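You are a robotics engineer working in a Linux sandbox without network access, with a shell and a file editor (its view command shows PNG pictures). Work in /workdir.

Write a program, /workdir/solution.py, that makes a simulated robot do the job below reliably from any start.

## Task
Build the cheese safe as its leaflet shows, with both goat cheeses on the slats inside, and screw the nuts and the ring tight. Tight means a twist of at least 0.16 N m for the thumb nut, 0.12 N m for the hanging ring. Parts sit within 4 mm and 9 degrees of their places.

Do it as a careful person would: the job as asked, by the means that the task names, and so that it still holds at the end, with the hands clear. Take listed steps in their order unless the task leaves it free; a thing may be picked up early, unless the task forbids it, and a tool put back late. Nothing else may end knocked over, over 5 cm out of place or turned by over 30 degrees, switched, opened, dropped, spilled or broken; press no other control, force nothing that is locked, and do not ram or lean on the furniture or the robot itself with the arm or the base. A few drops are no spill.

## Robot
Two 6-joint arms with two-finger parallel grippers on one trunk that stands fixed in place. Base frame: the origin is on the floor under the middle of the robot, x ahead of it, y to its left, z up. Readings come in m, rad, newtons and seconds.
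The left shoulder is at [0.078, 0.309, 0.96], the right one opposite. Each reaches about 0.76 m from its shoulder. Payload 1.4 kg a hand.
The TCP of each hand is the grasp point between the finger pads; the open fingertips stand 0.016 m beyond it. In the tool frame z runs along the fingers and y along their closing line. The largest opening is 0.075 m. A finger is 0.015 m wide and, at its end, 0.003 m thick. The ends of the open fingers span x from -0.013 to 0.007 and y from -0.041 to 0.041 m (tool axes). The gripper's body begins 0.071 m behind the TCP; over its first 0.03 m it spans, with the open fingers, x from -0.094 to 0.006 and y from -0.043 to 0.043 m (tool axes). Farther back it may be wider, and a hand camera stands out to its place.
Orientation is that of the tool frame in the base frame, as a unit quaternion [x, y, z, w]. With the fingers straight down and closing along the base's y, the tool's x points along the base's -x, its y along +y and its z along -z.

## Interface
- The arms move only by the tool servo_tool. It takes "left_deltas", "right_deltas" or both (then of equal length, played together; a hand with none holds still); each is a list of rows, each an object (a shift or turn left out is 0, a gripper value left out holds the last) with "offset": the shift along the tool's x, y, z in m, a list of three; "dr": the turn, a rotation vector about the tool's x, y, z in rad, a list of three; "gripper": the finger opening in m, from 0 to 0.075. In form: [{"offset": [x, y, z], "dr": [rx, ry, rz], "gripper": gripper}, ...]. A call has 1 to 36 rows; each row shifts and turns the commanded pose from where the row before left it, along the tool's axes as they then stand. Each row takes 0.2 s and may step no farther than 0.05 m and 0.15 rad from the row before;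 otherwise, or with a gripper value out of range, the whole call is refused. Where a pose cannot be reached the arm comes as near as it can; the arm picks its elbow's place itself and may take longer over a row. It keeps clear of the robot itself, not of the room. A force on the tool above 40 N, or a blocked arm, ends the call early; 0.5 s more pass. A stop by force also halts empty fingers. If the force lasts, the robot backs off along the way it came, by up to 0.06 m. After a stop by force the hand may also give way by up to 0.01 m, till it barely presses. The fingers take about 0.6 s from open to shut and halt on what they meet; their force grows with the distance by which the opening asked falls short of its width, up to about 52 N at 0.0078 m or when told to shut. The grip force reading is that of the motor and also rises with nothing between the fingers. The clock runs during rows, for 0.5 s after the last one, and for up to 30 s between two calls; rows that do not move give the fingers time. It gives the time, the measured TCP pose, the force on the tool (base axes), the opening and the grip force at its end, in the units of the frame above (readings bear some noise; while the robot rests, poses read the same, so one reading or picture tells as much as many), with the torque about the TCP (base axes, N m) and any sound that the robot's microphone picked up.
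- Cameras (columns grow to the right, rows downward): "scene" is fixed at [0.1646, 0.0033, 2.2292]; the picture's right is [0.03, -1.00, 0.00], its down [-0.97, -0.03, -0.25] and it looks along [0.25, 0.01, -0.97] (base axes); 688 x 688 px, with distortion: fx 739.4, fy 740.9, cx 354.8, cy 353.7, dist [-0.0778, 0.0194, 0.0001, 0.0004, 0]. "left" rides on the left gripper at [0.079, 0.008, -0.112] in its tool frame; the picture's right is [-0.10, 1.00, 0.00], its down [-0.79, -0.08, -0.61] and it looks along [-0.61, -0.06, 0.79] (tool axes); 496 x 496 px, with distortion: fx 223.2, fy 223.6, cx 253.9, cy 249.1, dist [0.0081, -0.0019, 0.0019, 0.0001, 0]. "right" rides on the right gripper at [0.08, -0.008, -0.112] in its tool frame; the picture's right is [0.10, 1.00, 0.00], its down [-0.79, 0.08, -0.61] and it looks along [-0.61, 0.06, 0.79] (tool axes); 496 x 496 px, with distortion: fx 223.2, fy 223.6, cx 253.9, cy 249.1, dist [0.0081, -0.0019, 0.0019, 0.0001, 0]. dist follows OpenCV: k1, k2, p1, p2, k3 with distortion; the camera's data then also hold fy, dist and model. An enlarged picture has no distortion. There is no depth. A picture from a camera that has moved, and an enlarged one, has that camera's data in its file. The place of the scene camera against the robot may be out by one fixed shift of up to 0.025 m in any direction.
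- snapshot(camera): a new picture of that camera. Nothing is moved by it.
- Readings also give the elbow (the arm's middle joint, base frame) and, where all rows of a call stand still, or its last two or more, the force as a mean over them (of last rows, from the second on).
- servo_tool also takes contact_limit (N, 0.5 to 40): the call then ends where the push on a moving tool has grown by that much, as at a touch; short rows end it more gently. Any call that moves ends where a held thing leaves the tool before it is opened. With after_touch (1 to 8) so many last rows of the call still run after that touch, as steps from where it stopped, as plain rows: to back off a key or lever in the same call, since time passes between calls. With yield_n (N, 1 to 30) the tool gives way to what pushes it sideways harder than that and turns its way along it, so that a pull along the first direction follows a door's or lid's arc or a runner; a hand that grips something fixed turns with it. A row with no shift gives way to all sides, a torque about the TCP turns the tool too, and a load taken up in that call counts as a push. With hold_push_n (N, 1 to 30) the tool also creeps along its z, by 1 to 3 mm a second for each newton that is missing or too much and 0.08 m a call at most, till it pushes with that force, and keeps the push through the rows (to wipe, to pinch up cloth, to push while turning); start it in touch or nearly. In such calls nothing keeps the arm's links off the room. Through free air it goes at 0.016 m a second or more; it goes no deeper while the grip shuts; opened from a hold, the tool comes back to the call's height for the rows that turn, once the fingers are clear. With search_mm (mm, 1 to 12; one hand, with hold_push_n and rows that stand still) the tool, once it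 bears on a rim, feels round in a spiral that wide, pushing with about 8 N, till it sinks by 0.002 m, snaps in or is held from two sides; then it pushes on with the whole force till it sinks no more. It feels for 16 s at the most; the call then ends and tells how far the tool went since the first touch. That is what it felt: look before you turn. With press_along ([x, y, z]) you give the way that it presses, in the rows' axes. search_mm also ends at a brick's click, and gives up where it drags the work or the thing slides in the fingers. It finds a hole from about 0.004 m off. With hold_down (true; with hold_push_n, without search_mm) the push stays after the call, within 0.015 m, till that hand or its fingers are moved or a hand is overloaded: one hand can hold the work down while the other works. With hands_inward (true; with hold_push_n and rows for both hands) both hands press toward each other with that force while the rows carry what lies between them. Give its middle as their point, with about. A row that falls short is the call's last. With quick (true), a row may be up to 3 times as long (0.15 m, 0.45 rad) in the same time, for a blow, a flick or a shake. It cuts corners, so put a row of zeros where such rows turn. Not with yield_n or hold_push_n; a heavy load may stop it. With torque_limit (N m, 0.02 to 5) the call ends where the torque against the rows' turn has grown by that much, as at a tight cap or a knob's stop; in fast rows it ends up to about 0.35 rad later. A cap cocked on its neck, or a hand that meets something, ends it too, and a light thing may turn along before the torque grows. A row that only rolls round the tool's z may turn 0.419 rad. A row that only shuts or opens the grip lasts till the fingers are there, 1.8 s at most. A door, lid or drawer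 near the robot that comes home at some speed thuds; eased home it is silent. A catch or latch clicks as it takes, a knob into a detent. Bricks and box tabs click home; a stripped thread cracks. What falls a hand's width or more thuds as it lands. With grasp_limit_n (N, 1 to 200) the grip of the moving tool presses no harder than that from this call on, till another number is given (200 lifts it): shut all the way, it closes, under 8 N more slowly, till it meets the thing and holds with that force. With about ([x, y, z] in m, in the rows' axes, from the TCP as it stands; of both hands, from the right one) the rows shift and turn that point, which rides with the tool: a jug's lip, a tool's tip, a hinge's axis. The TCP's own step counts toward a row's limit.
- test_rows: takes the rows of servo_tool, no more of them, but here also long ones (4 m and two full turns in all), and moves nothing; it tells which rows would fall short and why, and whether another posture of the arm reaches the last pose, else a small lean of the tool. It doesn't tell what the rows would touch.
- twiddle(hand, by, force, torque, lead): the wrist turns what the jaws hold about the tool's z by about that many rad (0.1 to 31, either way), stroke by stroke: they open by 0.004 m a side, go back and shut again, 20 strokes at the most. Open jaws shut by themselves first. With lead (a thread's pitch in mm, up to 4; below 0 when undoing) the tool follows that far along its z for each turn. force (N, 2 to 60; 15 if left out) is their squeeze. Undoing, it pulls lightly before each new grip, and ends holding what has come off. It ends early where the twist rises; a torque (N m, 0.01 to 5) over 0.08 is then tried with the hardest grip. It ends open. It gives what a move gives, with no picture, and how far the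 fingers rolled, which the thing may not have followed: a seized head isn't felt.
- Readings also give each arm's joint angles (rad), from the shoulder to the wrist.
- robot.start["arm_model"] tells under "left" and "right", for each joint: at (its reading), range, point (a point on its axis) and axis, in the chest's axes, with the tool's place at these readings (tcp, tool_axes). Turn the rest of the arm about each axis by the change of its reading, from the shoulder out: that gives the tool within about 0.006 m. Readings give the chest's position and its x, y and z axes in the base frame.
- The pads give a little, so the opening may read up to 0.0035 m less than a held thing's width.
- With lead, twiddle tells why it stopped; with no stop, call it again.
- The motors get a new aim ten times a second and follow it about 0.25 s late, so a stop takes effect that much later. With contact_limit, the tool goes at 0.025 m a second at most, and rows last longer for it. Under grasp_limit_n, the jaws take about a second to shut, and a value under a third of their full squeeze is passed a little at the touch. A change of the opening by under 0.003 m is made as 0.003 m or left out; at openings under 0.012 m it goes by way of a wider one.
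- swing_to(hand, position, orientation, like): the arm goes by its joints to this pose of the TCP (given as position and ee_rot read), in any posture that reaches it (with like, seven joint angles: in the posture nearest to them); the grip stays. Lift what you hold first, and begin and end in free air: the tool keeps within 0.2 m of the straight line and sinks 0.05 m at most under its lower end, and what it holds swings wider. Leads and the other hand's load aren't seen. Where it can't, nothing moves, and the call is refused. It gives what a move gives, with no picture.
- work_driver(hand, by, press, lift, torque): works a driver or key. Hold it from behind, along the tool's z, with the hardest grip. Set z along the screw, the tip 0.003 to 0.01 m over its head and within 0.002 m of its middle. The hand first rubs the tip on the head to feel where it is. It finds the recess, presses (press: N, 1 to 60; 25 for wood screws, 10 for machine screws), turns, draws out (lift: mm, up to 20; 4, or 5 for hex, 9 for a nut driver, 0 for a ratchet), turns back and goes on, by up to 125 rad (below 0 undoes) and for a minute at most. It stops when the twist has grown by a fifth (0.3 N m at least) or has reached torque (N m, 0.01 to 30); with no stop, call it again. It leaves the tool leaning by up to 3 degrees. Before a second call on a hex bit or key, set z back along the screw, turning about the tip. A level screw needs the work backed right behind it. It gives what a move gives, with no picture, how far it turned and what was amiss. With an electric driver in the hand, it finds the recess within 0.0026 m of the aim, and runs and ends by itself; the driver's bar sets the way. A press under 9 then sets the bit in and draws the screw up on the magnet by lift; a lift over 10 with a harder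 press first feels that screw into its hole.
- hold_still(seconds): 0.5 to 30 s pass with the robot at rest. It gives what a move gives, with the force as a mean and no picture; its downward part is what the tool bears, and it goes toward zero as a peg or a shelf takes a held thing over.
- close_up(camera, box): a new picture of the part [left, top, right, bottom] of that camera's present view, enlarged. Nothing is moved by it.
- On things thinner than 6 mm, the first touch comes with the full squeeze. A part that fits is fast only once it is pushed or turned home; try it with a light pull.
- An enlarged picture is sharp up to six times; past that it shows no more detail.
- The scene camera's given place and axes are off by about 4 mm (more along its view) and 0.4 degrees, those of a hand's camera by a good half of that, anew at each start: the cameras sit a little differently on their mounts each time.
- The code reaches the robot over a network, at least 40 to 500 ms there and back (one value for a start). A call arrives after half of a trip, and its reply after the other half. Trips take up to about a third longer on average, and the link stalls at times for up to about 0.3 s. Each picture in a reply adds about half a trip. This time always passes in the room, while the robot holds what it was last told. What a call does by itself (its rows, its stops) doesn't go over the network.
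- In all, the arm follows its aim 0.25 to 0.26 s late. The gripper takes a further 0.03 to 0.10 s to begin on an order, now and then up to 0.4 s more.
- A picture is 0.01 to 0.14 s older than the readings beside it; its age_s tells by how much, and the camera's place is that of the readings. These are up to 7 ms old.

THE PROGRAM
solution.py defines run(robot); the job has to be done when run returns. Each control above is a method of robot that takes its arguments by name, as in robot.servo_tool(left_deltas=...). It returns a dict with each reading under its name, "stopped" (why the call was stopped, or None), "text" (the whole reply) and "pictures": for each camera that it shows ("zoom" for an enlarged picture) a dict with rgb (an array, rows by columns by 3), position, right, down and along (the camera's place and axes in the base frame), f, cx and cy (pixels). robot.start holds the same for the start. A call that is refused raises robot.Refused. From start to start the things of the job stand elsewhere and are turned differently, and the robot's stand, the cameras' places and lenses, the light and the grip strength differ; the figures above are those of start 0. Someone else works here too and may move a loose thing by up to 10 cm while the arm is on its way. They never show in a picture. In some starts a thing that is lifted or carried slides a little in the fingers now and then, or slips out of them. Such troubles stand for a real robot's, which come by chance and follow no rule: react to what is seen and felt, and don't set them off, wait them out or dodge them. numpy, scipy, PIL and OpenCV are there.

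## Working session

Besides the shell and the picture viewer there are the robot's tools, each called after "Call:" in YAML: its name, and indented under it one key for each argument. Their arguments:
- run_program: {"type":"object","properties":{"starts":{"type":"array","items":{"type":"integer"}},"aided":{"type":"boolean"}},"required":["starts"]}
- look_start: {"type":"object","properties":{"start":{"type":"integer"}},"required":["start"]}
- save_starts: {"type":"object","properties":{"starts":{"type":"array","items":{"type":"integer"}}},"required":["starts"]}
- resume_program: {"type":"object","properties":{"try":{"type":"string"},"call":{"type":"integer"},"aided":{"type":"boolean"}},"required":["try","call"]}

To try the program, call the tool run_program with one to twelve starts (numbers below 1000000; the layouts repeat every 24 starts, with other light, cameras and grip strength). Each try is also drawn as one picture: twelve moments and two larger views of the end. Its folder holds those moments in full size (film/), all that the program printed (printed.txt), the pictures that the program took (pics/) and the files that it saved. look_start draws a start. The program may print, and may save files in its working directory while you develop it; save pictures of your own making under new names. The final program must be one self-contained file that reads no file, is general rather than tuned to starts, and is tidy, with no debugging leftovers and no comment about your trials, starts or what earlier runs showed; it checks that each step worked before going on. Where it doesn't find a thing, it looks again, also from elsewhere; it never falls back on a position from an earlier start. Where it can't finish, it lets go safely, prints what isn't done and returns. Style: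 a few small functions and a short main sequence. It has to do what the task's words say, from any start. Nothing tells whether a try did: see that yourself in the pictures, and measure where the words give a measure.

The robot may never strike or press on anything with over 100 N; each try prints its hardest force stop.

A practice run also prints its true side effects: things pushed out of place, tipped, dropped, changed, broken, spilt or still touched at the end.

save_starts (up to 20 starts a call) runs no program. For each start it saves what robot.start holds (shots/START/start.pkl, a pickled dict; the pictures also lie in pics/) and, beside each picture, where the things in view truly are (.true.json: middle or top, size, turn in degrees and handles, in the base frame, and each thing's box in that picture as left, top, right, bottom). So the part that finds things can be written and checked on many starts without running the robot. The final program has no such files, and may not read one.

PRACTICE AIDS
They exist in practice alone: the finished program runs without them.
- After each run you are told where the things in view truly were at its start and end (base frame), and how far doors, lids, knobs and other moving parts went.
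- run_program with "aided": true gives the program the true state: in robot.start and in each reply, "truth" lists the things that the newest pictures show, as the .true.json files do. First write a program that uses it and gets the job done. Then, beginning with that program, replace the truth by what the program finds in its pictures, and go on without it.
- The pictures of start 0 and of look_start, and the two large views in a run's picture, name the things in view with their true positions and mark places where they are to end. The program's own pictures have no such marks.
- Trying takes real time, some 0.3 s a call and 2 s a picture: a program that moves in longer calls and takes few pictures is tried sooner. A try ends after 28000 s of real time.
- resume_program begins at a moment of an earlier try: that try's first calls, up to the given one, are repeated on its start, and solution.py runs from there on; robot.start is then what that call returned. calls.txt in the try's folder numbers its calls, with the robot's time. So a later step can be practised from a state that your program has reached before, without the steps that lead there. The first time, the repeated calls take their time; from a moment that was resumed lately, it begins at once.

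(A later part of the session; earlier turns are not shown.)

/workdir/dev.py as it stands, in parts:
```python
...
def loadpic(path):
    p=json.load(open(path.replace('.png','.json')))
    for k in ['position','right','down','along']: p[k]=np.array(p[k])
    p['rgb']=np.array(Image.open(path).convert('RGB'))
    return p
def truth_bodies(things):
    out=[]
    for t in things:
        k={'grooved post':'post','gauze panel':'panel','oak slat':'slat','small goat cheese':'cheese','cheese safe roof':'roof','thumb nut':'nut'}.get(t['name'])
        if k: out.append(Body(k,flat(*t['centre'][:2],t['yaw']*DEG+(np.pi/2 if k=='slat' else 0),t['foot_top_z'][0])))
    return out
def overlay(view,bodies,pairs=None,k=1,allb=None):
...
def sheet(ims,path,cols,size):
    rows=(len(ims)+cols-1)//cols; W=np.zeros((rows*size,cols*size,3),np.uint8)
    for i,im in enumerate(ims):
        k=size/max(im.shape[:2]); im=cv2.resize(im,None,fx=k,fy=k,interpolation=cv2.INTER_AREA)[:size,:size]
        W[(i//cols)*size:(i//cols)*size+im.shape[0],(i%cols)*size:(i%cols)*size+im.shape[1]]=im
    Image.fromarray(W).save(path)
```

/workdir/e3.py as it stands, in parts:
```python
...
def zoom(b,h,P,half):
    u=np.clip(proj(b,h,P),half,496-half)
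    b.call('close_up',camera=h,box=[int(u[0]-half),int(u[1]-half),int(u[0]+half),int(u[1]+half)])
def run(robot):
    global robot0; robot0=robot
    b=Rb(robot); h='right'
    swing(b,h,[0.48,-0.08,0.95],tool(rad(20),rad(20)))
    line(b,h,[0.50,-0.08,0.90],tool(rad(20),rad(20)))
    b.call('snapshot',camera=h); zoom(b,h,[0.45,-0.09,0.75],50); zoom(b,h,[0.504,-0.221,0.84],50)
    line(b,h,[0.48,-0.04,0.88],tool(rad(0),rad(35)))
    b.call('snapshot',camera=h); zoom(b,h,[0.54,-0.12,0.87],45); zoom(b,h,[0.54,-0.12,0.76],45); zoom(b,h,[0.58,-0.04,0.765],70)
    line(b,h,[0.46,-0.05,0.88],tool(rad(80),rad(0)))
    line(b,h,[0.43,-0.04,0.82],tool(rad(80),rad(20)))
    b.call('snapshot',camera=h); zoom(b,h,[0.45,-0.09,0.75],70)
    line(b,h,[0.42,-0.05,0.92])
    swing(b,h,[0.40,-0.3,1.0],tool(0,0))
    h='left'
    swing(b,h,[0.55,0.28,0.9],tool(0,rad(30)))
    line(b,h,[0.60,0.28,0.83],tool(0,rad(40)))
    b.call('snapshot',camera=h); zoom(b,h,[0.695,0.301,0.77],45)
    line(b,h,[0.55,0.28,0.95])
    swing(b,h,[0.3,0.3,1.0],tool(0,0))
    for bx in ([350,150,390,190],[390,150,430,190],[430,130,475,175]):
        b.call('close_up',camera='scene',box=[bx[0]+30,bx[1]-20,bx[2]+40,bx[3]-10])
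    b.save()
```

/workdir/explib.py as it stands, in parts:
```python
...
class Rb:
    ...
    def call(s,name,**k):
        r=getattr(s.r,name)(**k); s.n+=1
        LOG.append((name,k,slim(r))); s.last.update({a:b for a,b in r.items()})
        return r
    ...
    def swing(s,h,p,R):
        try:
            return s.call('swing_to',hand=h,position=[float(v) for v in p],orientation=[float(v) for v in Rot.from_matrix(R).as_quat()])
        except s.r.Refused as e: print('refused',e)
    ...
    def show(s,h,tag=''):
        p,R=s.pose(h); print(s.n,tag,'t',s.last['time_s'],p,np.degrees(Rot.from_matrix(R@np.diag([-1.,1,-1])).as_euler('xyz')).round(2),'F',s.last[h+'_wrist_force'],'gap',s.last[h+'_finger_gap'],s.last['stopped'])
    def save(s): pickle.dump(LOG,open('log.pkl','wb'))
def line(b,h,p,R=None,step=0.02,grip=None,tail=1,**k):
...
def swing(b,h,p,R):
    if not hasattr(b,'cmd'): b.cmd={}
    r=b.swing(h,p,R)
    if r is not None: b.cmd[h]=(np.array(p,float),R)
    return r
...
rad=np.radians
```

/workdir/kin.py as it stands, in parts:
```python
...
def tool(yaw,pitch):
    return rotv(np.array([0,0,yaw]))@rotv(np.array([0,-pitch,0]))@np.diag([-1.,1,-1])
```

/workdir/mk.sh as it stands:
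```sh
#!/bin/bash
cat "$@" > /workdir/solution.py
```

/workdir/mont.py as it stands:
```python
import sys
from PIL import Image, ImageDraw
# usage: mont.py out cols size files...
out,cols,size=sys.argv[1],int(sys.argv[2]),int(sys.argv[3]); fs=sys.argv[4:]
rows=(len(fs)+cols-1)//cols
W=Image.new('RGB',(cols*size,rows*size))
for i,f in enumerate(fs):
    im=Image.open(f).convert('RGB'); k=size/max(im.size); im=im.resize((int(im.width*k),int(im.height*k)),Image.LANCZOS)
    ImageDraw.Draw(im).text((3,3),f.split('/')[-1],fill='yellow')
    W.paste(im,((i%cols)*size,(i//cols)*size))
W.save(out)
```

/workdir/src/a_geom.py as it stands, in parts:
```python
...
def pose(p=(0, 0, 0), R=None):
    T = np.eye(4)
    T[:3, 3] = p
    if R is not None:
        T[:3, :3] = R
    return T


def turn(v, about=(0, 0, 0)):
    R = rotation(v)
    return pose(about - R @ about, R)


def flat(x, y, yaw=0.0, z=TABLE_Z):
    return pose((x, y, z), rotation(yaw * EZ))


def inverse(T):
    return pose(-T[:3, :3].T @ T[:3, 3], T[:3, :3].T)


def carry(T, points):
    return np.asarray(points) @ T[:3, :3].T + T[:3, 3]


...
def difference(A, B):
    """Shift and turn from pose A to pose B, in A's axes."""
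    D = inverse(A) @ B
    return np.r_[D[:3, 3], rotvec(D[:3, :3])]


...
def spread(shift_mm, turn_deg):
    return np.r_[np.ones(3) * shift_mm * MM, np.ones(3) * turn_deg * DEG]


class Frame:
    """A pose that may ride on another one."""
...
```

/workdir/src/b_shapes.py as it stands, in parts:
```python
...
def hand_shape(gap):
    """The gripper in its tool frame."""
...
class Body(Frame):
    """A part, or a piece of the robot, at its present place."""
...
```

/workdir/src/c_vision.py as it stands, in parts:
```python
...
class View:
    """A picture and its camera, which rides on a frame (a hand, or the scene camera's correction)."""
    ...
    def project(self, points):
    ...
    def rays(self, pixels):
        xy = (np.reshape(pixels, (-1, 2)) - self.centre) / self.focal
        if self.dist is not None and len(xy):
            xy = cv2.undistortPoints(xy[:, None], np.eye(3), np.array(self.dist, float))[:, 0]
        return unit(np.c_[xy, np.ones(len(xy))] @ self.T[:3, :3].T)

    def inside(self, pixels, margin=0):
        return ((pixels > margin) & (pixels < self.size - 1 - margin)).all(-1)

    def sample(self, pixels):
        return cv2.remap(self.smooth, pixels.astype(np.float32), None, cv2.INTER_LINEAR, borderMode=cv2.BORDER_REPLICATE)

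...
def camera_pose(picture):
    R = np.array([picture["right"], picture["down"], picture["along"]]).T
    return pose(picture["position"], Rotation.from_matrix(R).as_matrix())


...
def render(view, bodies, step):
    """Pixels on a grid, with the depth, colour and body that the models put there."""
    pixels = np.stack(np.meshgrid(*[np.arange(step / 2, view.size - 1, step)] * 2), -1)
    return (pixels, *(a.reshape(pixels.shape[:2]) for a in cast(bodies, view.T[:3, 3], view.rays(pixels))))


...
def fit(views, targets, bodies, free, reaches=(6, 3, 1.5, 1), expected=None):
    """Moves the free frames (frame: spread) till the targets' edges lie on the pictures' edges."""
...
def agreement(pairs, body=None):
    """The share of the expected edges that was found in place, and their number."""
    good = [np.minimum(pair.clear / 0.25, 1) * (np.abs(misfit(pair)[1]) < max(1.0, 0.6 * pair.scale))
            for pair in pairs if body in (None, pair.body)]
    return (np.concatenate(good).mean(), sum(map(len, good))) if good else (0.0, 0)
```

View /workdir/tmp/a.png

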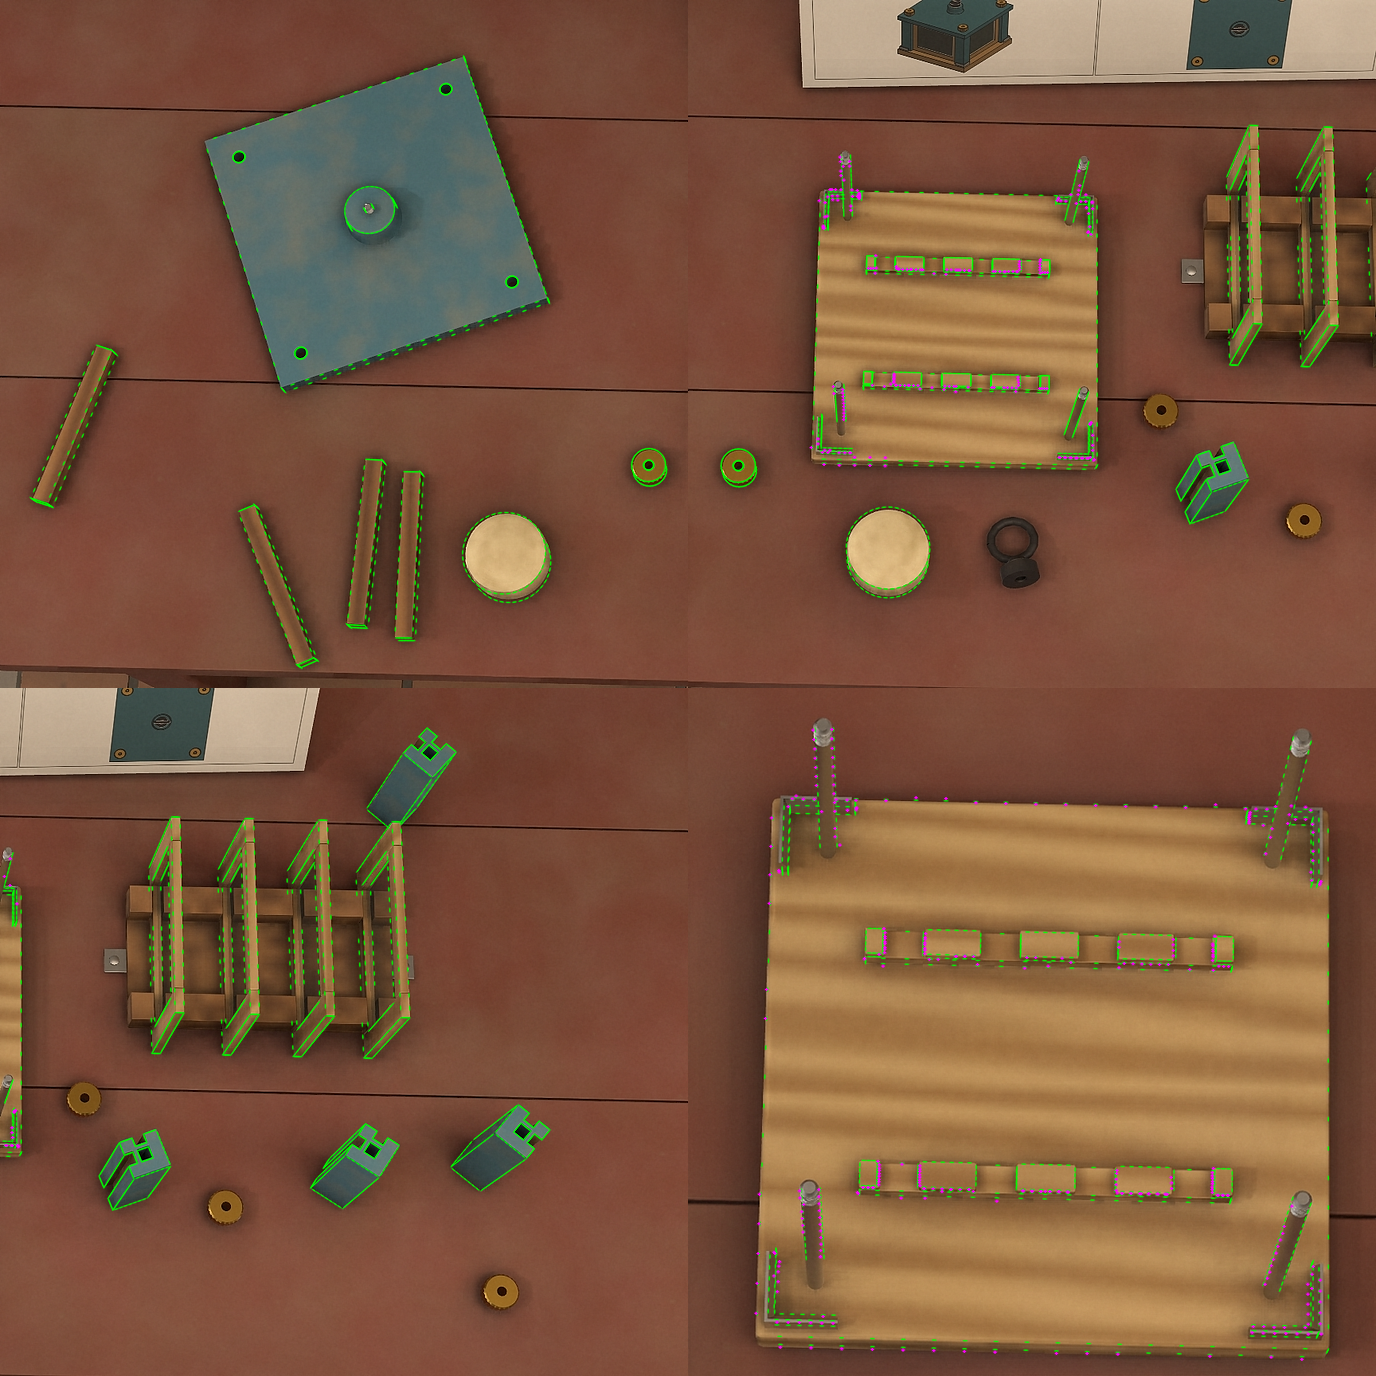

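```bash
cd /workdir; cat >> src/c_vision.py <<'E'
def table_white(view, bodies):
    """The camera's colour of the table, against which all other colours are judged."""
    pixels, depth, colours, _ = render(view, bodies, view.size / 60)
    near = cv2.dilate(np.isin(colours, (BLUE, WOOD, CREAM)).astype(np.uint8), np.ones((9, 9))) > 0
    seen = np.log(view.sample(pixels)[near & (colours == TABLE)] + 2)
    reddest = seen[:, 0] - seen[:, 1] + 0.5 * (seen[:, 2] - seen[:, 1])
    seen = seen[reddest > np.percentile(reddest, 85) - 0.15]
    return np.median(seen, 0)


def colour_score(view, like, points, colours):
    """How well the colours at these points (last axis but one) fit the picture."""
    pixels = view.project(points)
    cells = np.clip((pixels * len(like) / view.size).astype(int), 0, len(like) - 1)
    return np.where(view.inside(pixels), like[cells[..., 1], cells[..., 0], colours], 0.3).mean(-1)


def colour_map(view, bodies, cells=124):
    like = view.colours(cv2.resize(view.smooth, (cells, cells), interpolation=cv2.INTER_AREA))
    robot = [body for body in bodies if body.kind == "robot"]
    like[render(view, robot, view.size / cells)[3] >= 0] = 0.3
    return like


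def coloured_points(view, bodies, targets):
    """Points on and round the targets, with the colours that they should have."""
    pixels, depth, colours, owners = render(view, bodies, view.size / 80)
    wanted = np.isin(owners, [bodies.index(body) for body in targets])
    keep = cv2.dilate(wanted.astype(np.uint8), np.ones((7, 7))) > 0
    keep &= (colours != OTHER) & ~np.array([body.kind == "robot" for body in bodies] + [False])[owners]
    return view.T[:3, 3] + view.rays(pixels[keep]) * depth[keep, None], colours[keep]


def aim_roughly(view, targets, bodies, within):
    """Turns a hand about its camera till the colours in the picture fall into place."""
    like, origin = colour_map(view, bodies), view.T[:3, 3]
    for step in (within / 4, within / 10):
        points, colours = coloured_points(view, bodies, targets)
        if len(points) < 30:
            return
        turns = [turn(view.T[:3, :3] @ (step * vec(a, b, 1.5 * c)), origin)
                 for a in range(-4, 5) for b in range(-4, 5) for c in (-1, 0, 1)]
        scores = colour_score(view, like, np.array([carry(T, points) for T in turns]), colours)
        view.frame.local = inverse(turns[scores.argmax()]) @ view.frame.local


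E
cat > tmp/t2.py <<'E'
exec(open('/workdir/dev.py').read())
things=json.load(open('shots/0/pics/000_scene.true.json'))['things']
B=truth_bodies(things)
base=Body('base',flat(0.6223,-0.0506)); B+=[base,Body('rack',flat(0.67,-0.32))]
log=pickle.load(open('runs/007_start0/log.pkl','rb'))
fs=sorted(glob.glob('runs/007_start0/pics/*.png'))[3:]
k=0; last=dict(log[0][2]); out=[]; ims=[]
for name,args,r in log[1:]:
    last.update(r)
    if not r['pictures']: continue
    f=fs[k]; k+=1; h=args['camera']
    if h=='scene': continue
    p=loadpic(f)
    Tr=pose(last[h+'_position'],Rotation.from_quat(last[h+'_ee_rot']).as_matrix())
    hand=Frame(Tr.copy()); v=View(p,hand,inverse(Tr)@camera_pose(p))
    allb=B+[Body('robot',np.eye(4),hand,hand_shape(0.075))]
    t=time.time()
    v.white=table_white(v,allb)
    aim_roughly(v,B,allb,7*DEG)
    v.white=table_white(v,allb)
    T=[b for b in B if b.kind!='rack']
    res=fit([v],T,allb,{hand:spread(10,4)},(10,6,3,2,1))
    d=difference(Tr,hand.T); a=agreement(res.pairs)
    print(f[-13:-4],(d[:3]/MM).round(1),(d[3:]/DEG).round(1),'agree %.2f %d'%a,np.exp(v.white).round(),'%.2fs'%(time.time()-t),(res.doubt[hand][:3]/MM).round(2))
    out.append(dict(f=f,h=h,Tr=Tr,T=hand.T,q=last[h+'_joint angles'],mount=v.mount,white=v.white,a=a,doubt=res.doubt[hand]))
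    ims.append(overlay(v,B,res.pairs,1,allb))
pickle.dump(out,open('tmp/fix0.pkl','wb'))
sheet(ims[::8],'tmp/a.png',4,496)
E
python3 tmp/t2.py
```

```text
009_right [ 2.1  3.1 -3.5] [ 0.8 -1.3 -0.7] agree 0.36 1159 [108.  66.  52.] 0.36s [0.76 0.37 0.31]
012_right [-4.7  1.4 -0.2] [ 0.7 -1.5  0.8] agree 0.60 1208 [107.  65.  51.] 0.28s [0.33 0.35 0.42]
014_right [-5.   0.6  0.7] [ 0.9 -0.3  1. ] agree 0.58 1138 [104.  63.  50.] 0.29s [0.61 0.6  0.64]
017_right [-4.5  0.2 -2.3] [ 1.5 -0.6  0.7] agree 0.61 1983 [110.  66.  52.] 0.42s [0.28 0.25 0.28]
019_right [-4.3 -0.4 -2. ] [ 1.4 -0.6  0.7] agree 0.63 2010 [114.  69.  55.] 0.44s [0.27 0.24 0.27]
021_right [-5.   1.1 -1.8] [ 1.4 -0.6  0.5] agree 0.61 1924 [114.  69.  54.] 0.40s [0.28 0.25 0.28]
024_right [-4.7 -1.9 -0.5] [0.7 0.4 0.9] agree 0.55 1376 [120.  74.  59.] 0.33s [0.6  0.42 0.96]
026_right [-4.1  0.  -0.4] [1.4 0.5 0.6] agree 0.60 1557 [97. 59. 47.] 0.40s [0.17 0.23 0.33]
029_right [-7.6 -1.3 -0.8] [0.9 0.7 0.8] agree 0.60 1508 [114.  70.  55.] 0.36s [0.31 0.58 0.46]
032_right [-2.   1.  -1.3] [-0.3 -1.4  0.9] agree 0.67 1109 [112.  68.  54.] 0.30s [0.31 0.29 0.28]
034_right [-3.2 -0.1 -0.5] [-0.2 -1.4  1.1] agree 0.68 1099 [103.  63.  49.] 0.32s [0.3  0.29 0.29]
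036_right [-1.7  1.2 -1.4] [-0.3 -1.4  0.9] agree 0.70 1091 [113.  69.  55.] 0.32s [0.34 0.32 0.3 ]
039_right [-4.8  1.5 -0.6] [1.4 0.2 0.3] agree 0.50 1907 [79. 47. 36.] 0.51s [0.15 0.17 0.16]
041_right [-1.8  2.7 -0.9] [-0.2 -1.3  0.8] agree 0.59 1552 [120.  75.  60.] 0.35s [0.42 0.36 0.28]
044_right [-5.2 -0.1  0.5] [-0.  -1.4  0.9] agree 0.68 899 [106.  64.  51.] 0.27s [0.32 0.35 0.31]
047_right [-4.2  0.4 -1. ] [1.8 0.4 0.8] agree 0.61 1523 [108.  66.  52.] 0.37s [0.23 0.33 0.33]
049_right [-4.3  0.2 -1. ] [1.9 0.4 0.8] agree 0.61 1507 [99. 60. 48.] 0.41s [0.23 0.34 0.34]
051_right [-6.   1.4 -0.4] [1.7 0.4 0.5] agree 0.60 1510 [104.  63.  50.] 0.38s [0.23 0.32 0.34]
054_right [-7.5  1.9 -0.9] [ 1.2 -0.2  0.9] agree 0.55 914 [115.  69.  55.] 0.28s [0.53 0.67 0.79]
056_right [-0.7 -4.4  0.2] [0.4 0.  0.7] agree 0.55 1289 [119.  72.  57.] 0.33s [0.45 0.43 0.57]
059_right [-2.3 -1.2  3.1] [ 1.1 -0.1  0.4] agree 0.57 1186 [113.  68.  54.] 0.31s [0.61 0.6  0.75]
062_right [-5.7 -0.7 -2.6] [-0.4 -1.1  1.4] agree 0.70 910 [106.  65.  51.] 0.24s [0.34 0.32 0.34]
064_right [-6.4 -1.  -2.2] [-0.3 -1.2  1.5] agree 0.71 915 [108.  66.  52.] 0.28s [0.29 0.33 0.3 ]
066_right [-5.   0.3 -2.9] [-0.5 -1.1  1.3] agree 0.72 903 [106.  65.  51.] 0.25s [0.34 0.31 0.35]
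069_right [-5.   2.4 -0.3] [ 1.5 -0.9  0.8] agree 0.58 1813 [115.  69.  55.] 0.40s [0.38 0.38 0.31]
071_right [-5.3  0.5 -3.3] [-0.3 -1.1  1.4] agree 0.57 1486 [109.  65.  52.] 0.33s [0.39 0.36 0.38]
074_right [-3.4  2.1  1.1] [ 0.4 -1.4  1. ] agree 0.55 1826 [109.  66.  52.] 0.42s [0.36 0.32 0.27]
076_right [-4.7  0.1 -2.2] [ 0.9 -1.1  0.8] agree 0.68 1265 [114.  69.  54.] 0.33s [0.14 0.19 0.15]
078_right [-4.8 -1.  -2. ] [ 0.9 -1.   0.9] agree 0.67 1294 [105.  63.  50.] 0.39s [0.14 0.19 0.15]
081_right [-4.9  1.6 -2.2] [ 0.8 -1.1  0.6] agree 0.65 1255 [103.  62.  49.] 0.35s [0.14 0.19 0.15]
083_right [-4.1 -0.2 -2.2] [1.5 0.4 0.5] agree 0.59 1757 [91. 54. 43.] 0.42s [0.18 0.22 0.29]
086_right [-2.2  0.2  3. ] [ 0.4 -0.9  0.8] agree 0.59 1010 [110.  67.  53.] 0.31s [0.6  0.43 0.41]
/090_left [-2.5  1.2 -1.8] [-1.5  0.8 -1.5] agree 0.60 1048 [122.  80.  66.] 0.28s [0.58 0.4  0.39]
/093_left [-0.9  3.   0.2] [-0.2  2.5 -1.8] agree 0.53 1631 [123.  81.  67.] 0.39s [0.41 0.73 0.54]
/095_left [-0.6 -2.4 -1.1] [-1.7 -0.7 -1. ] agree 0.81 375 [129.  84.  70.] 0.18s [0.59 0.46 0.43]
/098_left [ 0.4 -2.2 -0.2] [-2.  -0.8 -1.2] agree 0.78 274 [132.  85.  70.] 0.15s [0.7  0.94 0.39]
/100_left [ 1.9 -4.7 -0.7] [-2.  -0.8 -0.9] agree 0.77 274 [117.  74.  62.] 0.15s [0.69 0.93 0.38]
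/102_left [ 0.7 -2.7  0.1] [-2.1 -0.8 -1.1] agree 0.79 274 [118.  75.  63.] 0.14s [0.7  0.93 0.4 ]
/105_left [-0.  -0.1  2.7] [-2.2  0.4 -1.2] agree 0.51 1193 [117.  76.  63.] 0.32s [0.64 0.47 0.42]
/107_left [-3.7  1.7 -2. ] [-1.9  1.1 -1.1] agree 0.57 1521 [112.  73.  61.] 0.37s [0.58 0.35 0.48]
/109_left [-0.3  2.4 -2.5] [-1.   2.  -1.9] agree 0.54 1551 [122.  81.  67.] 0.40s [0.43 0.43 0.55]
/112_left [-1.4  4.3 -0.5] [-0.   2.4 -1.6] agree 0.55 1927 [120.  78.  65.] 0.37s [0.4  0.68 0.6 ]
/114_left [-2.7  3.7 -0.2] [ 0.1  2.6 -1.6] agree 0.55 1927 [125.  82.  68.] 0.38s [0.38 0.66 0.6 ]
/116_left [-0.9  4.7 -1.5] [-0.2  2.5 -1.7] agree 0.56 1915 [122.  80.  66.] 0.37s [0.41 0.68 0.58]
/119_left [-1.9  0.5 -1.2] [-1.5 -0.5 -1.2] agree 0.60 1372 [115.  75.  62.] 0.32s [0.53 0.48 0.47]
/121_left [-2.1  2.3 -1.9] [-1.9  1.3 -1.4] agree 0.54 1635 [123.  80.  66.] 0.34s [0.54 0.56 0.64]
/124_left [-4.   3.2 -0.2] [-0.3 -1.5 -0.9] agree 0.59 773 [125.  82.  67.] 0.29s [0.65 0.67 0.5 ]
/126_left [-2.6  0.3 -1.8] [-1.2 -0.9 -1.4] agree 0.55 1132 [121.  78.  64.] 0.36s [0.35 0.38 0.28]
/128_left [ 0.2 -3.3  2.6] [-2.2 -1.  -0.7] agree 0.60 1104 [127.  83.  68.] 0.37s [0.38 0.35 0.26]
/130_left [-3.  1. -1.] [-1.3 -0.9 -1.5] agree 0.55 1131 [126.  83.  68.] 0.41s [0.35 0.38 0.27]
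/133_left [ 3.9  3.9 -0.8] [-0.7  1.8 -1.8] agree 0.52 1485 [118.  78.  64.] 0.43s [0.68 0.59 0.81]
/135_left [-1.   2.8 -1.6] [-1.5  0.4 -1.2] agree 0.61 1460 [127.  84.  69.] 0.47s [0.43 0.3  0.43]
/137_left [-0.4  3.  -3.7] [-0.2  1.8 -1. ] agree 0.59 812 [133.  90.  75.] 0.35s [0.43 0.52 0.46]
/140_left [-2.3  1.1 -1.6] [-0.7  0.8 -0.3] agree 0.50 312 [127.  82.  68.] 0.18s [1.65 1.27 0.73]
/142_left [-0.6  1.2 -1.2] [-0.6  0.5 -0.9] agree 0.52 304 [130.  84.  69.] 0.17s [1.38 1.22 0.62]
/144_left [-3.3  1.2 -2.1] [-0.9  1.1 -0.4] agree 0.47 312 [128.  82.  68.] 0.18s [1.75 1.25 0.68]
/146_left [-1.5  4.1 -1.9] [-0.5  2.5 -1.6] agree 0.55 1522 [131.  88.  72.] 0.45s [0.4  0.6  0.49]
/149_left [-2.9  0.2  0.4] [-2.1  0.2 -1.3] agree 0.55 1189 [121.  79.  65.] 0.41s [0.45 0.33 0.29]
/151_left [3.4 3.5 4.7] [-1.5  1.1 -1.1] agree 0.51 1276 [127.  83.  68.] 0.36s [0.46 0.7  0.69]
/153_left [-2.3  0.5  0.8] [-1.8  1.2 -1.3] agree 0.54 1469 [130.  85.  71.] 0.42s [0.48 0.38 0.37]
/155_left [-1.8  0.8  0.7] [-1.1  1.  -1.3] agree 0.47 1481 [124.  82.  68.] 0.42s [0.53 0.4  0.43]
/158_left [-1.9  0.8  1.3] [-1.8  1.2 -1.4] agree 0.54 1482 [118.  78.  64.] 0.43s [0.5  0.39 0.38]
/160_left [-0.1  1.   1.8] [-0.5  1.8 -1.6] agree 0.59 1577 [125.  83.  69.] 0.47s [0.4  0.39 0.39]
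/162_left [0.8 0.6 3.7] [-1.3  0.7 -1.4] agree 0.48 1489 [123.  78.  65.] 0.42s [0.52 0.32 0.32]
```

View /workdir/tmp/a.png

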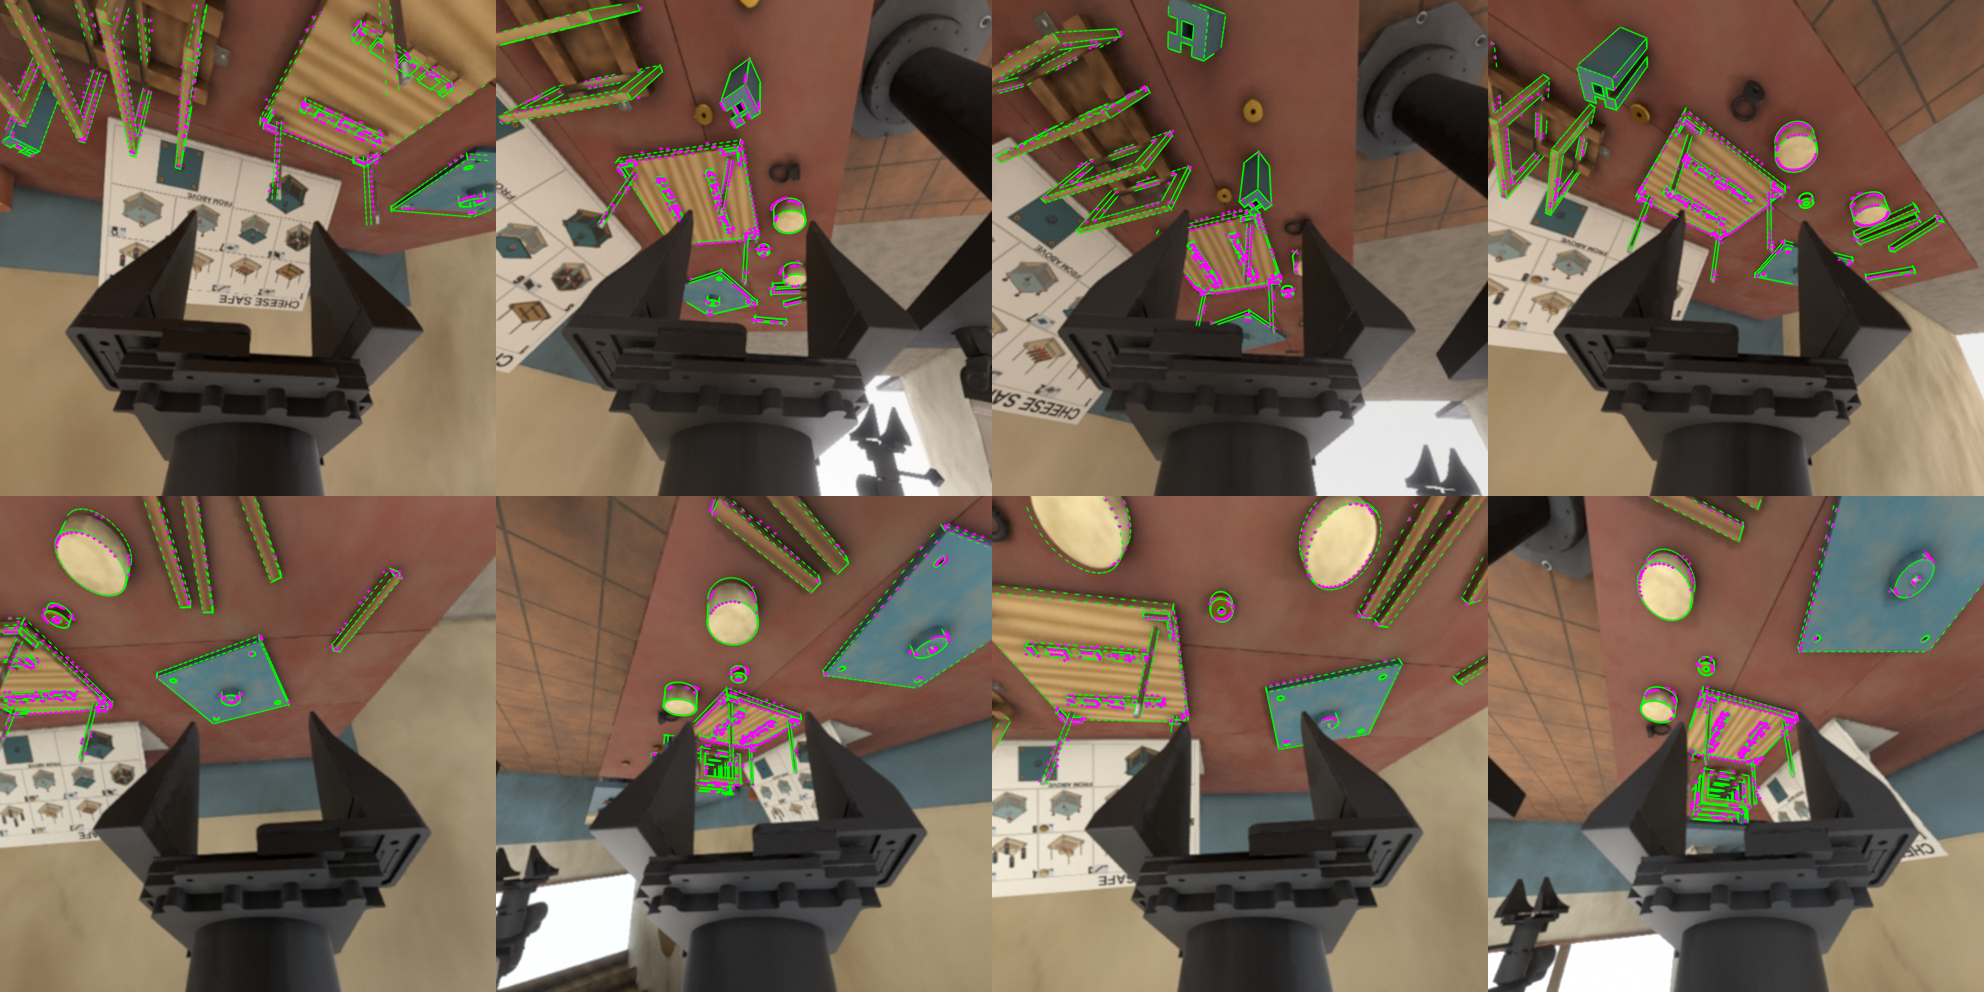

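```bash
cd /workdir; python3 - <<'E'
s=open('e3.py').read()
s=s[:s.index('def run')]
s+='''
def run(robot):
    global robot0; robot0=robot
    b=Rb(robot); h='left'
    swing(b,h,[0.45,0.13,0.9],tool(rad(-20),rad(30)))
    line(b,h,[0.47,0.12,0.81],tool(rad(-10),rad(42)))
    b.call('snapshot',camera=h); zoom(b,h,[0.518,0.098,0.747],42); zoom(b,h,[0.45,0.192,0.757],80)
    line(b,h,[0.45,0.09,0.82],tool(rad(-25),rad(45)))
    b.call('snapshot',camera=h); zoom(b,h,[0.58,-0.05,0.76],70);zoom(b,h,[0.544,0.027,0.87],42);zoom(b,h,[0.544,0.027,0.755],42)
    line(b,h,[0.45,0.2,0.92],tool(rad(0),rad(45)))
    line(b,h,[0.57,0.42,0.86],tool(rad(0),rad(62)))
    b.call('snapshot',camera=h)
    line(b,h,[0.57,0.42,0.76],step=0.004,contact_limit=6); b.show(h,'camera touch')
    b.call('snapshot',camera=h)
    swing(b,h,[0.57,0.42,0.9],tool(rad(0),rad(62)))
    swing(b,h,[0.3,0.45,1.0],tool(0,0))
    h='right'
    swing(b,h,[0.50,-0.18,0.97],tool(rad(-35),rad(35)))
    line(b,h,[0.55,-0.22,0.90],tool(rad(-35),rad(35)))
    b.call('snapshot',camera=h); zoom(b,h,[0.67,-0.245,0.79],110)
    line(b,h,[0.45,-0.3,1.0],tool(rad(0),rad(60)))
    line(b,h,[0.72,-0.17,1.0],tool(rad(10),rad(70)))
    b.call('snapshot',camera=h)
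    swing(b,h,[0.3,-0.45,1.0],tool(0,0))
    b.call('close_up',camera='scene',box=[425,105,540,220])
    b.save()
'''
open('e5.py','w').write(s)
E
./mk.sh kin.py explib.py e5.py
```

```text
(no output)
```

Call:
run_program:
  starts: [0]

```text
start 0: the program ran to its end; ended at 39 s after 26 calls; force stops 0; side effects: none; picture: runs/008_start0/film.png
truly, at the start (base frame, m): grooved post middle [0.51, -0.37, 0.79], turned -33.0 degrees; gauze panel middle [0.67, -0.245, 0.793], turned 0.0 degrees; oak slat middle [0.539, 0.501, 0.746], turned 73.0 degrees; grooved post middle [0.504, -0.221, 0.79], turned 21.0 degrees; gauze panel middle [0.67, -0.295, 0.793], turned 0.0 degrees; oak slat middle [0.429, 0.35, 0.746], turned -65.0 degrees; grooved post middle [0.792, -0.421, 0.79], turned -42.0 degrees; gauze panel middle [0.67, -0.345, 0.793], turned 0.0 degrees; oak slat middle [0.46, 0.291, 0.746], turned -92.0 degrees; grooved post middle [0.525, -0.469, 0.79], turned -130.0 degrees; gauze panel middle [0.67, -0.395, 0.793], turned 0.0 degrees; oak slat middle [0.452, 0.261, 0.746], turned -89.0 degrees; small goat cheese middle [0.45, 0.192, 0.757], turned -99.0 degrees; small goat cheese middle [0.459, -0.006, 0.757], turned 61.0 degrees; cheese safe roof middle [0.695, 0.301, 0.758], turned 111.0 degrees; thumb nut middle [0.518, 0.098, 0.747], turned -15.0 degrees
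truly, at the end (base frame, m): grooved post middle [0.51, -0.37, 0.79], turned -33.0 degrees; gauze panel middle [0.67, -0.245, 0.793], turned 0.0 degrees; oak slat middle [0.539, 0.501, 0.746], turned 73.0 degrees; grooved post middle [0.504, -0.221, 0.79], turned 21.0 degrees; gauze panel middle [0.67, -0.295, 0.793], turned 0.0 degrees; oak slat middle [0.429, 0.35, 0.746], turned -65.0 degrees; grooved post middle [0.792, -0.421, 0.79], turned -42.0 degrees; gauze panel middle [0.67, -0.345, 0.793], turned 0.0 degrees; oak slat middle [0.46, 0.291, 0.746], turned -92.0 degrees; grooved post middle [0.525, -0.469, 0.79], turned -130.0 degrees; gauze panel middle [0.67, -0.395, 0.793], turned 0.0 degrees; oak slat middle [0.452, 0.261, 0.746], turned -89.0 degrees; small goat cheese middle [0.45, 0.192, 0.757], turned -99.0 degrees; small goat cheese middle [0.459, -0.006, 0.757], turned 61.0 degrees; cheese safe roof middle [0.695, 0.301, 0.758], turned 111.0 degrees; thumb nut middle [0.518, 0.098, 0.747], turned -15.0 degrees
14 camera touch t 21.1 [0.5694 0.4209 0.7719] [ -0.45 -61.59   0.54] F [1.8, -0.1, 2.0] gap 0.0749 stopped in row 24 (left hand): the force on the tool changed by as much as was asked; the commanded pose now lies on the row's line, as far along as the tool got
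```

```bash
cd /workdir; R=$(ls -d runs/* | tail -1); python3 mont.py tmp/a.png 4 480 $(ls $R/pics/*.png | grep -v /000_ | head -12)
```

```text
(no output)
```

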